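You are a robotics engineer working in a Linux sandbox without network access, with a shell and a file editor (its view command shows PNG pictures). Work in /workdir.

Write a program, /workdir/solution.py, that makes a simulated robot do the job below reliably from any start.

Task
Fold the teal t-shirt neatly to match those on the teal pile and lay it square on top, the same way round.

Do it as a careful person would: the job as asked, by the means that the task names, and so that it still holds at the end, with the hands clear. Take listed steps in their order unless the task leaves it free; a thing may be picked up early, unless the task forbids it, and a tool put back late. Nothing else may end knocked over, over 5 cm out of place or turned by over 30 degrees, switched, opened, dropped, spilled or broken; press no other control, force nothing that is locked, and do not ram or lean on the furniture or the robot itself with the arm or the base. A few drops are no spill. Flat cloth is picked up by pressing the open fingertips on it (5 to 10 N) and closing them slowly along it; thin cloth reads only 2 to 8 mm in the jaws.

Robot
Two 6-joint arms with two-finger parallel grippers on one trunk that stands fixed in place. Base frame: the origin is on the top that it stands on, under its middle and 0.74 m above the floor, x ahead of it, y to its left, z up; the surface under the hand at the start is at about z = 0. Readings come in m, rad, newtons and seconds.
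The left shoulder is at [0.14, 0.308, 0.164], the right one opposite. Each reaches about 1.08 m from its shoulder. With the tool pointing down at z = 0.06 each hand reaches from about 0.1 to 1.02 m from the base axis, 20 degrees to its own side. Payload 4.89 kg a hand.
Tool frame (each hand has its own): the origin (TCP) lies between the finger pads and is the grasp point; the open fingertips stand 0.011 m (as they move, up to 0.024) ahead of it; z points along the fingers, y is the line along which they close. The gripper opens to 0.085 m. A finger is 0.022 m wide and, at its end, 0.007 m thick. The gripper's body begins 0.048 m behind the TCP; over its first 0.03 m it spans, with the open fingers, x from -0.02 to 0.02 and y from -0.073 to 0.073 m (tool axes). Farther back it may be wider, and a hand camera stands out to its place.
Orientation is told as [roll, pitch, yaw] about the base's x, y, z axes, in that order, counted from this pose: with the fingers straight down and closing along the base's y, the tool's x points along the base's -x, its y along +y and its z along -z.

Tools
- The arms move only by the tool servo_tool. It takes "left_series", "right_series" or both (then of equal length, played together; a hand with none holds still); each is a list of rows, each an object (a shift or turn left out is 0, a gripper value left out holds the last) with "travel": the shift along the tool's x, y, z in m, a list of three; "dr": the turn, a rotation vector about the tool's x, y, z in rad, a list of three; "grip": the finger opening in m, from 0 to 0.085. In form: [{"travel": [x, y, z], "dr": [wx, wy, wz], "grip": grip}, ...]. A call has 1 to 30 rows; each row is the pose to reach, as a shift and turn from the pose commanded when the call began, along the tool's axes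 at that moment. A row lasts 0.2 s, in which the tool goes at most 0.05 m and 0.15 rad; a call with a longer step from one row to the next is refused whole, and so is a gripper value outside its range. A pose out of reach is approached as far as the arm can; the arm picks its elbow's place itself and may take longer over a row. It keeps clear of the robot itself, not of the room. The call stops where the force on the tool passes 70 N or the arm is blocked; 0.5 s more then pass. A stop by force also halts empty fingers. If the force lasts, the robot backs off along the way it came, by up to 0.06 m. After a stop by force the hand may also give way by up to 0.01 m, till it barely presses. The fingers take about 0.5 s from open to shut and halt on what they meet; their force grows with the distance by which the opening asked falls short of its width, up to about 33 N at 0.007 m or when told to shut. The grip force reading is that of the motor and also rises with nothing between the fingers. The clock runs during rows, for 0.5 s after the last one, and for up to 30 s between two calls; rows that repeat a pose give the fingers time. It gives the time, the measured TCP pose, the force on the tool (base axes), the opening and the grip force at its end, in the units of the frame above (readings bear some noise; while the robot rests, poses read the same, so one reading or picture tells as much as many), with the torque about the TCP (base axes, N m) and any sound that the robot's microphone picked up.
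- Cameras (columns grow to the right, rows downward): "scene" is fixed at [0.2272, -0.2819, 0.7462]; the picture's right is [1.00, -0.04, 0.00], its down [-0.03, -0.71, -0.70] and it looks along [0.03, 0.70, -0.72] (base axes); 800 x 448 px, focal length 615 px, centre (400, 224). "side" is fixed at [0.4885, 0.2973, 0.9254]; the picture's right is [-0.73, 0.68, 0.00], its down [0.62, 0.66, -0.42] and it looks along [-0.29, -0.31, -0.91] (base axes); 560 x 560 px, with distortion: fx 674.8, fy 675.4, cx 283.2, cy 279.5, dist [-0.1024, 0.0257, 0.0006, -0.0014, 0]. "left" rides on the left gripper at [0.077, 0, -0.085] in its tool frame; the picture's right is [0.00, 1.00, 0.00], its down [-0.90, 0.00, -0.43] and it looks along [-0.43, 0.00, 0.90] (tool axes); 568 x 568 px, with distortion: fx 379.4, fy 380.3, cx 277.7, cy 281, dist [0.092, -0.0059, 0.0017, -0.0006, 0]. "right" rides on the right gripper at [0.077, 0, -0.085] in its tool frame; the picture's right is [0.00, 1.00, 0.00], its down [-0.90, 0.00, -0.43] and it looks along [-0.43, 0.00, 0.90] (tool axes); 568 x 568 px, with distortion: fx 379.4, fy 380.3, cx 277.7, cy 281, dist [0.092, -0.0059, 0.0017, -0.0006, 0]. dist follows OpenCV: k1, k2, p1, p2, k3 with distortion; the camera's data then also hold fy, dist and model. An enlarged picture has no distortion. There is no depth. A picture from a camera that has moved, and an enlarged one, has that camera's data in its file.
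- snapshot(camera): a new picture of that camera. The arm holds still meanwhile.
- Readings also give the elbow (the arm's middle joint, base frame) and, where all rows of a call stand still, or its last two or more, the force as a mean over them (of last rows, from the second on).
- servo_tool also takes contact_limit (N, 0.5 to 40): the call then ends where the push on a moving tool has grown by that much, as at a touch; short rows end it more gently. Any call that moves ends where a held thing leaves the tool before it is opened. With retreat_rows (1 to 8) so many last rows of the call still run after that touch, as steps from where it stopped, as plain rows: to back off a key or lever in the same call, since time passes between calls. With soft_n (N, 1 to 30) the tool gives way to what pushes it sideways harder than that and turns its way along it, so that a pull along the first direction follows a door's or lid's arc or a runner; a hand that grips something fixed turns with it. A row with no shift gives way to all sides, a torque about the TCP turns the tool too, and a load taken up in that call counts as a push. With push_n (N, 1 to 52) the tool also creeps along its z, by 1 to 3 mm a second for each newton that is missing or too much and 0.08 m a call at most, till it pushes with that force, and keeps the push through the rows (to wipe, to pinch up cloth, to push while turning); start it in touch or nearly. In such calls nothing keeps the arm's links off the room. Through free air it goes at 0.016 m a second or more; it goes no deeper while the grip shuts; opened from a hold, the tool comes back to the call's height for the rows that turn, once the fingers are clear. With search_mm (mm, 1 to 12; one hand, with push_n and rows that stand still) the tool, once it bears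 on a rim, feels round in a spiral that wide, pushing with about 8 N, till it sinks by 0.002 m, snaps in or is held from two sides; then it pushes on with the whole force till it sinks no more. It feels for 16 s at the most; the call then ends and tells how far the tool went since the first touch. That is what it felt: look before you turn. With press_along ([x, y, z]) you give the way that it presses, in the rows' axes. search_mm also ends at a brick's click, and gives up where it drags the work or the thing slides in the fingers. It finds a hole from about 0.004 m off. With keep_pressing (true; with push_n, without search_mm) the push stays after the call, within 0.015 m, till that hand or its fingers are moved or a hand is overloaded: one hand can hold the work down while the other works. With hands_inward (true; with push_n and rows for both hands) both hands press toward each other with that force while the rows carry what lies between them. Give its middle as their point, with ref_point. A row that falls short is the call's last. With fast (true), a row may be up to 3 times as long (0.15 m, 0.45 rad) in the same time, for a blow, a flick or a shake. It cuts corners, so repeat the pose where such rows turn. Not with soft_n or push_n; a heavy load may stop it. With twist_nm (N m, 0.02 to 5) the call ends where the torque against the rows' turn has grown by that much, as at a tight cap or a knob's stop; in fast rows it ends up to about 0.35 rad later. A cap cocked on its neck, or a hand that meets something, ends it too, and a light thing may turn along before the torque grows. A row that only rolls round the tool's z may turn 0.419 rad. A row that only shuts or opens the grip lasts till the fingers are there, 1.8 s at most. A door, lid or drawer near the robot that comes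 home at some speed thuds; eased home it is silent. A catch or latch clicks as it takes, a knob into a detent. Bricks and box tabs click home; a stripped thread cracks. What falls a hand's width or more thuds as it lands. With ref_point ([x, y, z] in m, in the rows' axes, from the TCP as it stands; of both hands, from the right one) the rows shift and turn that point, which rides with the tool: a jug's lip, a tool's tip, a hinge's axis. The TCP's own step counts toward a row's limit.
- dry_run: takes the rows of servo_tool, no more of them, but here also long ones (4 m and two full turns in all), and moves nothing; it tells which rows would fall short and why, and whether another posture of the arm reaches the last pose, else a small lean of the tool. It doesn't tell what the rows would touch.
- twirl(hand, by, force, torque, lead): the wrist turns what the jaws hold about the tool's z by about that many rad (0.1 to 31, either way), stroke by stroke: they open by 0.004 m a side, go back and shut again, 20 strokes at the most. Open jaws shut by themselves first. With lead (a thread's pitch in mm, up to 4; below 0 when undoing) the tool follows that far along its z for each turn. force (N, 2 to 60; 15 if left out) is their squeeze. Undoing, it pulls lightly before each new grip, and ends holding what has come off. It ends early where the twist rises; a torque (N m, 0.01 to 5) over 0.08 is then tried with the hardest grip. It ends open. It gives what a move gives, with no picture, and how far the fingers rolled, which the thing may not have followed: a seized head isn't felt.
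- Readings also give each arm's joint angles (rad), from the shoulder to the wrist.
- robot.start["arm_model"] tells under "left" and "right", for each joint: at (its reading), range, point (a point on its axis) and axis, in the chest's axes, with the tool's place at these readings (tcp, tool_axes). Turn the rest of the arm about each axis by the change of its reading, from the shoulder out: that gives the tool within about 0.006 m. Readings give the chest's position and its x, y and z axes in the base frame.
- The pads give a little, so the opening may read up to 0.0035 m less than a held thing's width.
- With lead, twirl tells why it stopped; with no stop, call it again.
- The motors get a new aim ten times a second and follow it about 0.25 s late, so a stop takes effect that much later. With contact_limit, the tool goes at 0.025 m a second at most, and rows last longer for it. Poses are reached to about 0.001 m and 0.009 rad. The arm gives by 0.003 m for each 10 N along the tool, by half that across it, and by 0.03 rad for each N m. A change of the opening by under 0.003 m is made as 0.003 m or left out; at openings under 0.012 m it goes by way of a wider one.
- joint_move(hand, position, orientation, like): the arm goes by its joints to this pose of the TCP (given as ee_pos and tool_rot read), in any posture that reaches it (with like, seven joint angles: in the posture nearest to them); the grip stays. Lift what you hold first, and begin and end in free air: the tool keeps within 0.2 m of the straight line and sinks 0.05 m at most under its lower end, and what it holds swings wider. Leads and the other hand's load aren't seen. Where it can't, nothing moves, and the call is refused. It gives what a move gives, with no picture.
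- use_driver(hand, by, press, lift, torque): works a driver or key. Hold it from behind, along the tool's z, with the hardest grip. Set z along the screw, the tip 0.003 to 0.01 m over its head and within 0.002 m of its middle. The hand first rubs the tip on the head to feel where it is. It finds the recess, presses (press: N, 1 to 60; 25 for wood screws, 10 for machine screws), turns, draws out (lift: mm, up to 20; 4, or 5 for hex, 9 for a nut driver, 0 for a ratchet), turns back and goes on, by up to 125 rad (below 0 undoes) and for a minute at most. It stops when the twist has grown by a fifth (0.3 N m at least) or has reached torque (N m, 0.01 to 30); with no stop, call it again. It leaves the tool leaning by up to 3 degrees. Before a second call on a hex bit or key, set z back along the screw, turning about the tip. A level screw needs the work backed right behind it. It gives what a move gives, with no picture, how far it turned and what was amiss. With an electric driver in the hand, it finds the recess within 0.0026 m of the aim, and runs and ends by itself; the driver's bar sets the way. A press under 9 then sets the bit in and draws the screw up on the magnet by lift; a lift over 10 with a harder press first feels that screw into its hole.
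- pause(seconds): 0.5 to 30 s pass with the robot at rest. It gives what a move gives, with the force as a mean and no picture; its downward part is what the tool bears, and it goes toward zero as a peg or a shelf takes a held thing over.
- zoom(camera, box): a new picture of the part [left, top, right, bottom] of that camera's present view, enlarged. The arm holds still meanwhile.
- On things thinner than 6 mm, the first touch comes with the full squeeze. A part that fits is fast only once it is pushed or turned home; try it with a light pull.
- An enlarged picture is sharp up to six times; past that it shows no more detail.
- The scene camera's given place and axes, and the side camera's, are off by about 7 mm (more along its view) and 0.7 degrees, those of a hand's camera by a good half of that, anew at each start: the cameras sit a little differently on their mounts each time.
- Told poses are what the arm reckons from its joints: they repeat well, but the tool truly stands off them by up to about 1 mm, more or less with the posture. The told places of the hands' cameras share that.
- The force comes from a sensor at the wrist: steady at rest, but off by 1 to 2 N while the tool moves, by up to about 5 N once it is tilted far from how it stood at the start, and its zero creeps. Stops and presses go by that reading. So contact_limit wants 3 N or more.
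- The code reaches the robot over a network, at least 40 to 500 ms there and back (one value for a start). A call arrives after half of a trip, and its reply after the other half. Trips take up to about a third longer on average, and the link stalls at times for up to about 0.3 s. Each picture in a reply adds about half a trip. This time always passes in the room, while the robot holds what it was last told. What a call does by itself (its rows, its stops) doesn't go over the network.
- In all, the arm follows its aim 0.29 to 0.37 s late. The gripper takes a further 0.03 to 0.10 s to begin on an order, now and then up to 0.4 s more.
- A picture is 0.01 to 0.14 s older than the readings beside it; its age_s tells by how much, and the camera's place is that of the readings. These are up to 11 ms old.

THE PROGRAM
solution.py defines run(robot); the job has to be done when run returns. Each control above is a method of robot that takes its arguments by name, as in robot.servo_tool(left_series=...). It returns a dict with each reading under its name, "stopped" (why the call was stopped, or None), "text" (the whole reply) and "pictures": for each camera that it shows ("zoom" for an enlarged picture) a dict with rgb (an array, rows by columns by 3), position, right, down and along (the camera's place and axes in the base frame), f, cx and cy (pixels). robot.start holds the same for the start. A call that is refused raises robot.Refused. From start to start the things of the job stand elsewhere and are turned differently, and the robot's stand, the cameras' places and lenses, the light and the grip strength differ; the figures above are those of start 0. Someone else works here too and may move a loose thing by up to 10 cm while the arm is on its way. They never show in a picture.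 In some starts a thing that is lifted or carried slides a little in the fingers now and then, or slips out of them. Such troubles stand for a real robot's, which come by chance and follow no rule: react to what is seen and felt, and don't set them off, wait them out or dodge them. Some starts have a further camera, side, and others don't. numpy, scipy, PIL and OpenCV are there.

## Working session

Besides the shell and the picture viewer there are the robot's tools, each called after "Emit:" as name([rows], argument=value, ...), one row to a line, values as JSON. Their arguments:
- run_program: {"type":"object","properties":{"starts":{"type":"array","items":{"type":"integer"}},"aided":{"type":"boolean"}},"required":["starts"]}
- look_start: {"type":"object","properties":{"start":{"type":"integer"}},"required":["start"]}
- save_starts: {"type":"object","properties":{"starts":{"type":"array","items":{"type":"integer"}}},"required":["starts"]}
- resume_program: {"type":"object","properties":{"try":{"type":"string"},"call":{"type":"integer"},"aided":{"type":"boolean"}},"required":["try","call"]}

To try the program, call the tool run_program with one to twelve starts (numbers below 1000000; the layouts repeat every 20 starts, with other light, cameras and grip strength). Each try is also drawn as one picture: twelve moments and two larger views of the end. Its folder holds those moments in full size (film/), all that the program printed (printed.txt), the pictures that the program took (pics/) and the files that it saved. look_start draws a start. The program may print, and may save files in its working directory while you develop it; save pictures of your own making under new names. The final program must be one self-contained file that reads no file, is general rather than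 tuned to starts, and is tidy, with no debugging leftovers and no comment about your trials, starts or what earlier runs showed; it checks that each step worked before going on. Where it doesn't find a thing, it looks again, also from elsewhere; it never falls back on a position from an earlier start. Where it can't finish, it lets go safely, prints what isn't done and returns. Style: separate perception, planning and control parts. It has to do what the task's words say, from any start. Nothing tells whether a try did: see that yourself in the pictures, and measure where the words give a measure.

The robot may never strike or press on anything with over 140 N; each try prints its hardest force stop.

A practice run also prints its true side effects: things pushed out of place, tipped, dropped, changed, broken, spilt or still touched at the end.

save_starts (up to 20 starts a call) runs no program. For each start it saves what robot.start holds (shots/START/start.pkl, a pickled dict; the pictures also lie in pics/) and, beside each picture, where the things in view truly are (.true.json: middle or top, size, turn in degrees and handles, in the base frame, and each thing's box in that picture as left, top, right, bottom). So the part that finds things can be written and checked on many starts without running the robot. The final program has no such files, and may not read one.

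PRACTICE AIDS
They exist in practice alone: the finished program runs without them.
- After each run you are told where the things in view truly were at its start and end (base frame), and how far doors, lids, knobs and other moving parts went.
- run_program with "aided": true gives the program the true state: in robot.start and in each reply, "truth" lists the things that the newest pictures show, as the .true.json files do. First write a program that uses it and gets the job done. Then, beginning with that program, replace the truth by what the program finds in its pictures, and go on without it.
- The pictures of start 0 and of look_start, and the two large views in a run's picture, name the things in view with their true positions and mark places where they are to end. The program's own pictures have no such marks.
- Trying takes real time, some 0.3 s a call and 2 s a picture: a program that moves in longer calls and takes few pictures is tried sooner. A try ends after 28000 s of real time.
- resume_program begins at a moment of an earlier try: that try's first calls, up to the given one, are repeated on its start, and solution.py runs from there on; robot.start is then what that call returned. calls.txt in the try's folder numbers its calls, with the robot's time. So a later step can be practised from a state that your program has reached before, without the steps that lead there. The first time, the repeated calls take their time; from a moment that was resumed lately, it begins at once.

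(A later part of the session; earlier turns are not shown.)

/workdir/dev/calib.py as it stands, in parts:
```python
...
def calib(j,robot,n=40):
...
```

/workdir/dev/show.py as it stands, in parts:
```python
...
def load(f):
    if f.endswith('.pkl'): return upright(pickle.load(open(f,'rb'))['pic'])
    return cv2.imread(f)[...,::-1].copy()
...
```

```bash
cd /workdir; cat dev/src_005/moves.py | head -90; python dev/tops.py 3 1.7 runs/008_start13/{003_shirt0,011_tail,017_diag,027_shirt1,036_shirt2,045_shirt3}.pkl
```

```text
from motion import *
from shapes import *
from collections import namedtuple

LEFT, RIGHT = HANDS
TUNE = dict(sleeve=(0.245, 0.125), hem_in=0.03, turn=-0.7, drag=0.04, brush=0.03, thick=0.006, arc=0.85, z=0.0015,
            bulge=0.008, corner_in=0.045, corner_u=0.075, shift=-0.02, hem_u=0.03, rows=6, back="pinch", push=0, spy=False, hem_short=0.06)

# anchor: where the inner finger holds the cloth still; angle: heading from there to the outer finger
Grasp = namedtuple("Grasp", "anchor angle opening thick surface", defaults=(0.05, 0.002, 0.0))


def sag(height, length, friction=0.6):
    """By how much cloth that is dragged from a height falls short of its flat length."""
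    if height >= length:
        return length
    lifted = np.sqrt((1 + friction ** 2) * height ** 2 + 2 * friction * height * length) - friction * height
    scale = friction * (length - lifted)
    return lifted - scale * np.arcsinh(lifted / scale)


def viewpoint(target, distance, yaw=0.0, pitch=0.2):
    """Goal from which the hand's camera has a place on the table in the middle of its free view."""
    axes = tool_axes([0, pitch, yaw])
    tips = np.r_[target, 0] - axes @ (distance * np.array([-0.2, 0, 0.98]) + (0.077, 0, -0.096))
    return dict(at=tips, roll=0, pitch=pitch, yaw=yaw, grip=OPEN, firm=60, load=0)


class Moves(Route):
    """The things that the hands do with cloth, as legs of a route."""

    HOVER = 0.11

    def lean(self, hand, toward, amount, yaw=None):
        """Roll that points the fingers toward a heading."""
        return amount * np.sin(toward - (self.at(hand)[YAW] if yaw is None else yaw))

    def travel(self, goals, first=None):
        """Through free air; first names a hand that goes ahead of the other."""
        low = [h for h in goals if self.at(h)[Z] < self.HOVER - 0.01 and "at" in goals[h]]
        if low:
            self.to({h: dict(z=self.HOVER, firm=1) for h in low}, step=0.06)
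        for part in ([first], HANDS) if first in goals and len(goals) > 1 else (HANDS,):
            self.to({h: goals[h] for h in part if h in goals}, step=0.11, turn=0.36, curved=True)
        return self

    def pinch(self, grasps, yaws, idle=None, first=None):
        """Sets the fingertips down; the outer finger sweeps along the table to the inner one."""
        def pose(hand, share, lift):
            grasp = grasps[hand]
            width = grasp.opening * (1 - share)
            slope = (grasp.thick - TUNE["z"]) / max(width, 0.025)
            return dict(at=(*(grasp.anchor + width / 2 * direction(grasp.angle)), grasp.surface + (grasp.thick + TUNE["z"]) / 2 + lift),
                        roll=self.lean(hand, grasp.angle, -np.arcsin(slope), yaws[hand]), yaw=yaws[hand], pitch=0,
                        grip=width if width > 0.012 else 0, firm=2)

        self.travel({**(idle or {}), **{h: pose(h, 0, self.HOVER) for h in grasps}}, first)
        self.to({h: pose(h, 0, 0.03) for h in grasps}, rows=2)
        self.to({h: pose(h, 0, 0.025) for h in grasps}).pause_here()
        push = dict(push_n=TUNE["push"]) if TUNE["push"] else {}
        spy = TUNE["spy"]
        self.to({h: pose(h, 0, 0.004) for h in grasps})
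        if push:
            self.pause_here()
        self.to({h: pose(h, 0, 0) for h in grasps}, rows=4 if push else 1)
        if spy:
            self.pause_here(**push)
        for share in np.linspace(0, 1, TUNE["rows"] + 1)[1:]:
            self.to({h: pose(h, share, 0) for h in grasps})
            if spy and abs(share - 0.5) < 0.01:
                self.pause_here(**push)
        if push:
            self.to({h: pose(h, 1, 0.0002) for h in grasps}).pause_here(**push)
        self.to({h: pose(h, 1, 0.002) for h in grasps}, rows=2)
        return self.to({h: {**pose(h, 1, 0.03 if spy else 0.012), "firm": 1} for h in grasps}).pause_here()

    def let_go(self, hands, away):
        """Opens so that the held edge falls toward a heading, and strokes it down."""
        way = np.r_[direction(away), 0]
        self.to({h: dict(at=self.at(h)[:3] + 0.02 * way + (0, 0, 0.003), grip=0.04, load=0,
                         roll=0.3 * self.at(h)[ROLL]) for h in hands}, rows=2)
        self.to({h: dict(at=self.at(h)[:3] + 0.003 * way) for h in hands})
        self.to({h: dict(at=self.at(h)[:3] + TUNE["brush"] * way + (0, 0, 0.004), roll=0) for h in hands}, rows=2)
        return self.to({h: dict(z=self.at(h)[Z] + 0.05) for h in hands}, rows=2)

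    def drag(self, ends, lengths, way, heights, lag, surface=0.0, leans=(0.0, 0.45), rows=11):
        """Lowers hanging cloth along a heading. Laid flat, it would have the hands at ends;
        it touches down lag short of that. heights gives each hand's first and last height."""
        for share in np.linspace(0, 1, rows + 1)[1:]:
            goals = {}
```

View /workdir/dev/v.png

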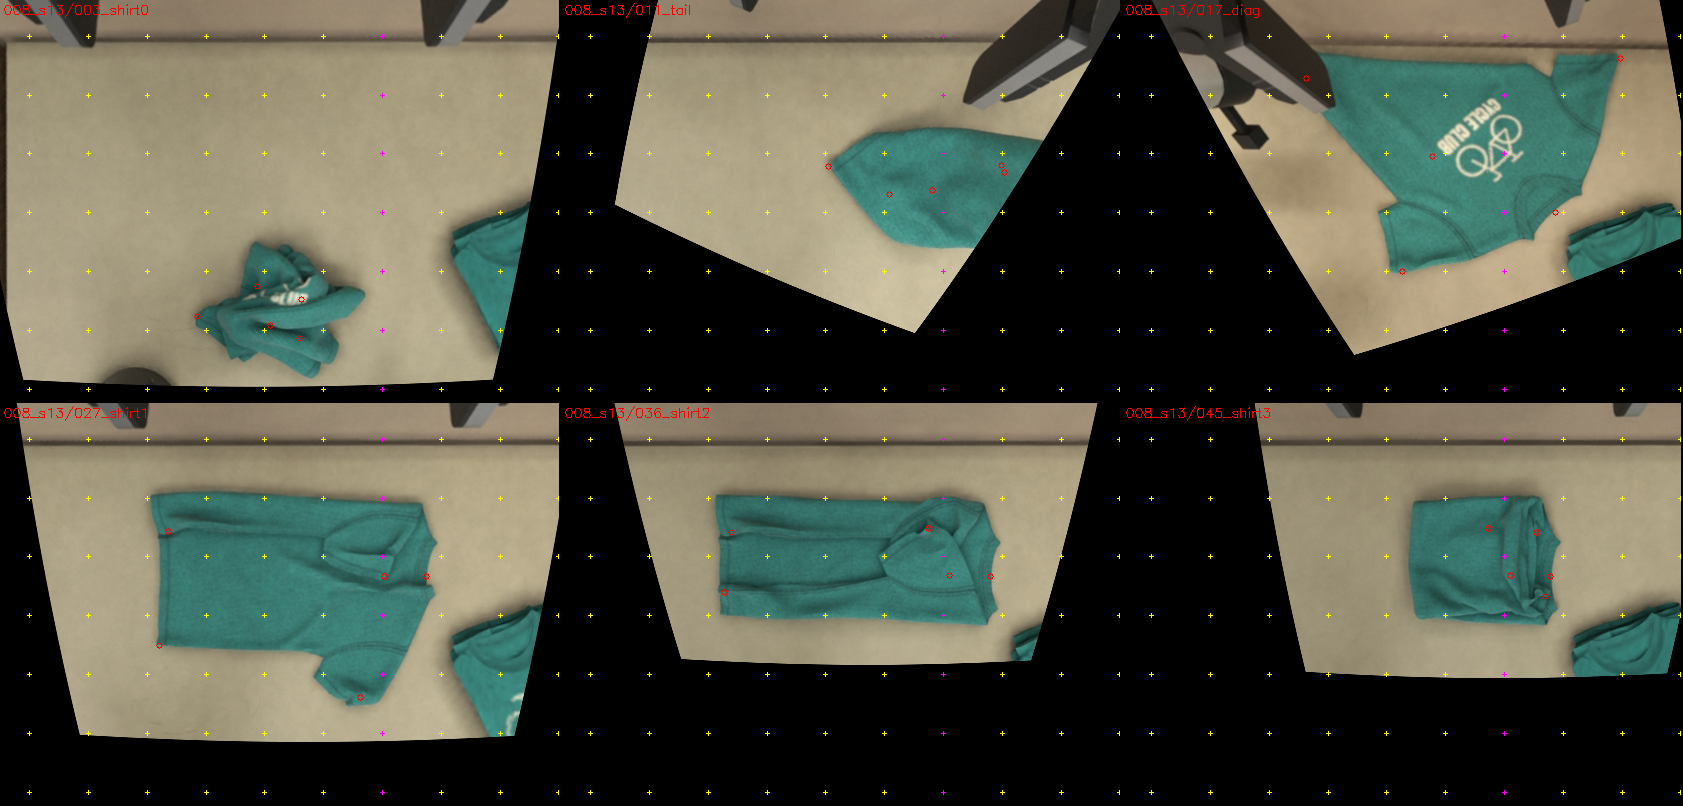

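```bash
cd /workdir; tail -22 runs/008_start13/log.txt | cut -c1-260; tail -12 runs/006_start0/log.txt | cut -c1-260; python dev/piled.py 4 runs/008_start13/055_piled.pkl runs/008_start11/*piled.pkl runs/006_start0/*piled*.pkl runs/007_start18/*piled*.pkl; ls runs/006_start0 runs/007_start18
```

```text
[40 servo] 55s n11 sim 3.3 t=86.6 l [0.574,0.358,0.028] [-0.1,0.0,-0.0] F[-0.5,2.5,6.9] o0.0032 r [0.418,0.351,0.029] [-0.1,-0.4,-0.0] F[-0.2,2.4,7.6] o0.0024
[41 servo] 78s n15 sim 3.7 t=90.3 l [0.569,-0.045,0.042] [0.4,-0.0,-0.0] F[0.6,0.8,2.3] o0.0028 r [0.416,-0.045,0.043] [0.4,-0.4,-0.0] F[-0.3,0.2,1.2] o0.0024
[42 servo] 31s n7 sim 2.2 t=92.5 l [0.569,-0.088,0.099] [-0.0,-0.0,-0.0] F[-0.3,0.3,0.1] o0.0405 r [0.416,-0.087,0.101] [0.0,-0.4,-0.0] F[-0.6,0.4,1.9] o0.0405
[43 servo] 3s n6 sim 2.1 t=94.6 l [0.55,0.026,0.411] [-0.0,0.2,-0.0] F[0.2,0.2,0.2] o0.0853 r [0.333,-0.213,0.411] [-0.0,0.2,0.4] F[0.6,0.3,-0.8] o0.0853
[44 snaps] 2s pile {centre: [0.494,0.045,0.012],top_z: 0.045,own_corners: [[0.433,-0.07,0.006],[0.542,-0.055,0.017],[0.469,-0.01,0.007],[0.549,0.027,0.016]],lies_open: 0.27,neck: [0.466,-0.079,0.002]}
  # pile [0.28, -0.233] -68.199 0.881
[45 snaps] 2s shirt3 {centre: [0.494,0.045,0.012],top_z: 0.045,own_corners: [[0.433,-0.07,0.006],[0.542,-0.055,0.017],[0.469,-0.01,0.007],[0.549,0.027,0.016]],lies_open: 0.27,neck: [0.466,-0.079,0.002]}
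  # box 3 [0.495, 0.034] 1.532 0.909 [0.212, 0.25] True
  plan lay cost 88 margin 0.011 [0.0, (0.4, 0.45), 1, 1] cpu 9.2
[46 servo] 19s n9 sim 3.4 t=98.0 l [0.416,-0.059,0.022] [0.0,-0.3,-0.0] F[-1.1,-0.1,5.4] o0.0741 r [0.564,-0.064,0.022] [0.0,0.2,-0.0] F[-1.7,1.3,6.8] o0.0736
[47 snaps] 4s near {centre: [0.494,0.045,0.011],top_z: 0.045,own_corners: [[0.433,-0.071,0.006],[0.544,-0.055,0.014],[0.469,-0.01,0.006],[0.549,0.026,0.016]],lies_open: 0.27,neck: [0.466,-0.08,0.002]}
  # mismatch left 0.0
[48 snaps] 4s near {centre: [0.494,0.045,0.011],top_z: 0.045,own_corners: [[0.433,-0.071,0.006],[0.544,-0.055,0.014],[0.469,-0.01,0.006],[0.549,0.026,0.016]],lies_open: 0.27,neck: [0.466,-0.08,0.002]}
  # mismatch right 0.0
[49 servo] 77s n11 sim 3.2 t=101.2 l [0.417,-0.025,0.033] [0.1,-0.2,-0.0] F[0.3,-3.1,10.2] o0.0084 r [0.569,-0.03,0.032] [0.1,0.2,-0.0] F[0.0,-4.4,15.4] o0.0071
[50 servo] 42s n4 sim 1.6 t=102.8 l [0.414,0.002,0.074] [0.0,-0.2,-0.0] F[1.9,-0.5,-0.3] o0.0076 r [0.57,-0.005,0.072] [-0.0,0.1,-0.0] F[-2.4,0.0,-0.6] o0.0069
[51 servo] 92s n21 sim 5.0 t=107.8 l [0.162,-0.198,0.257] [-0.4,-0.1,-1.2] F[0.7,0.2,-0.3] o0.0076 r [0.219,-0.346,0.258] [-0.4,0.4,-1.2] F[1.0,1.1,-2.8] o0.0069
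[52 servo] 57s n10 sim 2.8 t=110.6 l [0.328,-0.132,0.075] [-0.5,0.0,-1.2] F[-0.6,-2.0,5.4] o0.0076 r [0.386,-0.282,0.075] [-0.5,0.5,-1.2] F[-0.2,0.8,0.3] o0.0071
[53 servo] 35s n7 sim 2.2 t=112.8 l [0.368,-0.116,0.13] [-0.0,0.0,-1.2] F[-0.5,0.1,-0.4] o0.0405 r [0.426,-0.267,0.132] [-0.0,0.5,-1.2] F[-0.3,0.1,-1.8] o0.0405
[54 servo] 4s n6 sim 2.0 t=114.8 l [0.554,0.032,0.407] [0.0,0.2,0.0] F[-0.1,0.4,0.2] o0.0853 r [0.334,-0.211,0.408] [-0.0,0.2,0.3] F[0.6,0.1,-1.2] o0.0848
[55 snaps] 2s piled {centre: [0.279,-0.229,0.057],top_z: 0.084,own_corners: [[0.368,-0.147,0.062],[0.402,-0.242,0.053],[0.296,-0.195,0.052],[0.284,-0.272,0.059]],lies_open: 0.25,neck: [0.375,-0.171,0.054]}
DONE True
[22 snaps] 11s spyl {centre: [0.124,-0.247,0.161],top_z: 0.272,own_corners: [[0.076,-0.186,0.262],[0.124,-0.285,0.266],[0.085,-0.202,0.179],[0.147,-0.278,0.169]],lies_open: 0.1,neck: [0.092,-0.269,0.239]}
[23 snaps] 14s spyr {centre: [0.123,-0.247,0.161],top_z: 0.272,own_corners: [[0.076,-0.187,0.261],[0.124,-0.285,0.266],[0.085,-0.202,0.179],[0.146,-0.278,0.169]],lies_open: 0.09,neck: [0.092,-0.269,0.239]}
[24 servo] 80s n10 sim 4.1 t=122.2 l [0.26,-0.108,0.079] [-0.5,-0.1,-1.2] F[1.3,-1.9,1.9] o0.0048 r [0.32,-0.248,0.079] [-0.5,0.5,-1.2] F[-3.7,2.7,1.1] o0.008
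[25 snaps] 8s spyl {centre: [0.214,-0.209,0.061],top_z: 0.102,own_corners: [[0.26,-0.115,0.079],[0.311,-0.217,0.098],[0.208,-0.147,0.062],[0.232,-0.241,0.061]],lies_open: 0.2,neck: [0.272,-0.195,0.072]}
[26 snaps] 10s spyr {centre: [0.214,-0.209,0.061],top_z: 0.102,own_corners: [[0.26,-0.115,0.079],[0.311,-0.217,0.098],[0.208,-0.147,0.062],[0.232,-0.241,0.061]],lies_open: 0.2,neck: [0.272,-0.195,0.072]}
[27 servo] 37s n7 sim 3.5 t=125.7 l [0.298,-0.091,0.137] [-0.0,-0.1,-1.2] F[0.6,1.2,-0.6] o0.04 r [0.36,-0.231,0.137] [-0.0,0.5,-1.2] F[-0.9,1.6,-0.7] o0.04
[28 snaps] 7s spyl {centre: [0.215,-0.209,0.059],top_z: 0.095,own_corners: [[0.291,-0.103,0.055],[0.335,-0.195,0.05],[0.206,-0.148,0.063],[0.231,-0.242,0.06]],lies_open: 0.24,neck: [0.309,-0.171,0.064]}
[29 snaps] 2s spyr {centre: [0.215,-0.209,0.059],top_z: 0.095,own_corners: [[0.291,-0.103,0.055],[0.335,-0.195,0.05],[0.206,-0.148,0.063],[0.231,-0.242,0.06]],lies_open: 0.24,neck: [0.309,-0.171,0.064]}
  plan posts cost 3 margin 0.053 [None] cpu 5.3
[30 servo] 3s n6 sim 3.4 t=129.1 l [0.448,0.14,0.593] [-0.0,0.2,0.0] F[0.4,0.0,-0.4] o0.0851 r [0.372,-0.199,0.414] [0.0,0.4,-0.0] F[-0.4,0.4,-1.4] o0.0851
[31 snaps] 2s piled {centre: [0.215,-0.209,0.059],top_z: 0.095,own_corners: [[0.291,-0.103,0.055],[0.335,-0.195,0.05],[0.206,-0.148,0.063],[0.231,-0.242,0.06]],lies_open: 0.24,neck: [0.309,-0.171,0.064]}
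DONE
runs/006_start0:
001_pile.pkl
002_strip.pkl
008_packet.pkl
010_spyl.pkl
011_spyr.pkl
013_spyl.pkl
014_spyr.pkl
016_spyl.pkl
017_spyr.pkl
019_spyl.pkl
020_spyr.pkl
022_spyl.pkl
023_spyr.pkl
025_spyl.pkl
026_spyr.pkl
028_spyl.pkl
029_spyr.pkl
031_piled.pkl
calls.txt
film
film.png
log.txt
pics
printed.txt
solution.py

runs/007_start18:
001_pile.pkl
002_strip.pkl
010_packet.pkl
012_spyl.pkl
013_spyr.pkl
015_spyl.pkl
016_spyr.pkl
018_spyl.pkl
019_spyr.pkl
021_spyl.pkl
022_spyr.pkl
024_spyl.pkl
025_spyr.pkl
027_spyl.pkl
028_spyr.pkl
030_spyl.pkl
031_spyr.pkl
033_spyl.pkl
034_spyr.pkl
036_spyl.pkl
037_spyr.pkl
039_piled.pkl
calls.txt
film
film.png
log.txt
pics
printed.txt
solution.py
```

View /workdir/dev/v.png

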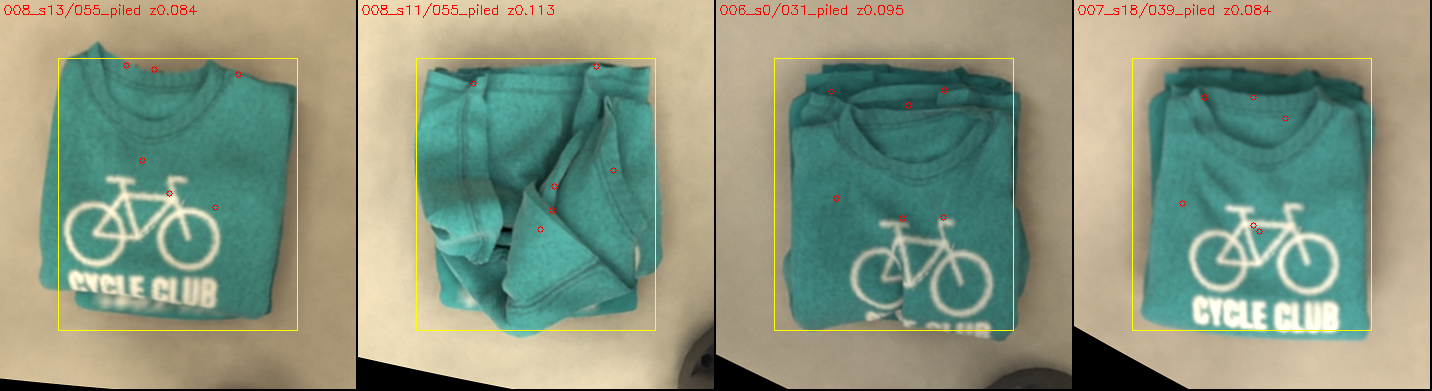

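```bash
cd /workdir; cat dev/calib.py dev/dbg.py dev/expv.py; python - <<'E'
import pickle,glob,collections,re
c=collections.Counter(); ex={}
for f in glob.glob('runs/008_*/calib.pk'):
    for r in pickle.load(open(f,'rb')):
        t=[x for x in r if isinstance(x,str)][0]
        k=re.sub(r'[-\d.]+','#',t)[:200]; c[k]+=1; ex[k]=t
for k,n in c.most_common(6): print(n,repr(ex[k][:600]))
E
grep -B3 -A3 "would meet" runs/008_start5/log.txt | cut -c1-330
```

```text
"""asks dry_run about near-contact postures"""
from motion import *
import pickle
def calib(j,robot,n=40):
    rng=np.random.default_rng(robot.k); cell=j.planner.cell; out=[]
    T=[([.53,.42,.06,0,0,0,.05],[.38,.42,.06,0,-.4,0,.05]),([.58,.43,.05,0,-.3,0,0],[.27,.33,.1,0,.3,.65,.05]),([.42,-.09,.05,0,-.2,0,.06],[.57,-.09,.05,0,.1,0,.06]),
       ([.16,-.24,.27,-.6,-.3,-1.4,0],[.18,-.39,.27,-.6,.2,-1.4,0]),([.5,.4,.6,0,-.7,0,.085],[.22,.33,.03,0,0,1.7,.05]),([.53,.3,.2,0,0,0,.0],[.38,.3,.2,0,-.3,3.1,.0])]
    while len(out)<n:
        P={h:(np.array(p,float)+rng.normal(size=7)*[.025,.025,.02,.15,.2,.15,0])[None] for h,p in zip(HANDS,T[rng.integers(len(T))])}
        M={h:cell.margins(h,P[h],np.zeros(1)) for h in HANDS}; a,b=M['left'][1],M['right'][1]
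        if min(cell.arms[h].solve(P[h])[1][0] for h in HANDS)<0.1: continue
        g=min(cell.between(a,b)[0],cell.between(b,a)[0])
        if not -0.03<g<0.02: continue
        args={}
        for h,s in zip(HANDS,(1,-1)):
            now=j.driver.poses[h]; R0=tool_axes(now[3:6]); rows=[]
            for off in ((0.05,0.2*s,0.05),(0,0,0)):
                rows.append(dict(travel=((P[h][0,:3]+off-now[:3])@R0).tolist(),dr=Rotation.from_matrix(R0.T@tool_axes(P[h][0,3:6])).as_rotvec().tolist(),grip=float(P[h][0,6])))
            args[h+'_series']=rows
        try: t=robot.r.dry_run(**args)['text']
        except Exception as e: t='EXC '+str(e)
        out.append((P,g,t))
    pickle.dump(out,open('calib.pk','wb'))
from motion import *
def explain(cell,plan,lim=0.012,out=print):
    P={h:np.vstack([p.poses[h] for p in plan.pieces]) for h in HANDS}
    E={h:cell.arms[h].solve(P[h]) for h in HANDS}
    for h,o in(HANDS,HANDS[::-1]):
        room,ends=cell.margins(h,P[h],np.zeros(len(P[h]))); b=cell.between(ends,E[o][2]); rad=Arm.RADII
        worst=np.minimum(room,b); bad=np.where(worst<lim)[0]
        for grp in np.split(bad,np.where(np.diff(bad)>1)[0]+1):
            if not len(grp): continue
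            i=grp[worst[grp].argmin()]
            g=segment_gaps(ends[0,i,4:,None],ends[1,i,4:,None],E[o][2][0,i,None],E[o][2][1,i,None])-rad[4:,None]-rad-cell.KEEP_OUT
            a,c=np.unravel_index(g.argmin(),g.shape)
            out('      why',h,'%d-%d/%d'%(grp[0],grp[-1],len(room)),np.round(P[h][i],2),'room %.3f slack %.2f wall %.3f between %.3f (%d,%d)'%(room[i],E[h][1][i],(cell.wall-ends[:,i,:,0].max(0)-rad).min(),b[i],a+4,c),np.round(E[h][0][i],2))
"""verbose planning: explains every candidate of the builders named in $B"""
from common import *
import itertools
orig=planner.Planner.choose
def choose(self,build,*choices,**k):
    if build.__qualname__.split('.')[1] in os.environ.get('B','').split(','):
        R=[(self.cell.plan(build(Moves(self.cell,self.poses,k.get('first')),*c)),c) for c in itertools.product(*choices)]
        for p,c in sorted(R,key=lambda r:r[0].cost)[:int(os.environ.get('N',4))]:
            print('cand',c,'cost %.0f margin %.3f'%(p.cost,p.margin)); explain(self.cell,p,float(os.environ.get('LIM',0.012)),lambda *w:print(*w))
    return orig(self,build,*choices,**k)
planner.Planner.choose=choose
def run(robot):
    j,s=begin(robot,{})
    guarded(j,j.work)
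192 'every row is in reach'
76 'right hand would fall short: row 2 (row 2: the arm would meet the other arm; short by 0.013 m and 0.0 rad; another posture of the arm reaches the last pose)'
25 'left hand would fall short: row 2 (row 2: the arm would meet the other arm; short by 0.06 m and 0.0 rad; another posture of the arm reaches the last pose)\nright hand would fall short: row 2 (row 2: the arm would meet the other arm; short by 0.069 m and 0.0 rad; another posture of the arm reaches the last pose)'
24 'left hand would fall short: row 2 (row 2: the arm would meet the other arm; short by 0.056 m and 0.0 rad; another posture of the arm reaches the last pose)'
21 'left hand would fall short: row 2 (row 2: the arm would meet the other arm; short by 0.024 m and 0.0 rad; no clear posture reaches the last pose from here; it does with the tool turned by [-0.227, 0.122, 0.052] rad about the base axes)'
14 'right hand would fall short: row 2 (row 2: the arm would meet the other arm; short by 0.056 m and 0.0 rad; no clear posture reaches the last pose from here; it does with the tool turned by [0.07, 0.209, 0.14] rad about the base axes)'
[49 servo] 80s n11 sim 3.9 t=119.9 l [0.365,-0.041,0.034] [0.1,-0.2,-0.0] F[-0.2,-2.6,10.6] o0.0075 r [0.517,-0.042,0.032] [0.1,0.2,-0.0] F[-2.5,-3.3,11.9] o0.0075
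[50 servo] 44s n4 sim 1.7 t=121.6 l [0.364,-0.014,0.074] [0.0,-0.2,-0.0] F[0.0,0.1,-0.1] o0.0068 r [0.516,-0.017,0.074] [-0.0,0.2,-0.0] F[-1.3,-0.5,0.4] o0.0071
[51 servo] 111s n21 sim 4.9 t=126.5 l [0.252,-0.32,0.25] [-0.7,-0.1,-1.7] F[5.7,-0.6,1.3] o0.0065 r [0.23,-0.474,0.25] [-0.7,0.4,-1.7] F[-3.5,3.3,2.7] o0.0068
     !! left hand out of reach, approached as far as the arm can: row 20 (row 20: the arm would meet the other arm; short by 0.008 m and 0.0 rad)
  # SETBACK left hand fell short
  plan down cost 19 margin 0.015 [0.35] cpu 19.6
[52 servo] 116s n23 sim 6.0 t=132.5 l [0.406,-0.048,0.515] [-0.0,-0.3,0.1] F[-1.0,0.1,-0.4] o0.0054 r [0.348,-0.448,0.458] [-0.0,-0.0,0.0] F[-0.4,-0.2,-0.2] o0.0853
```

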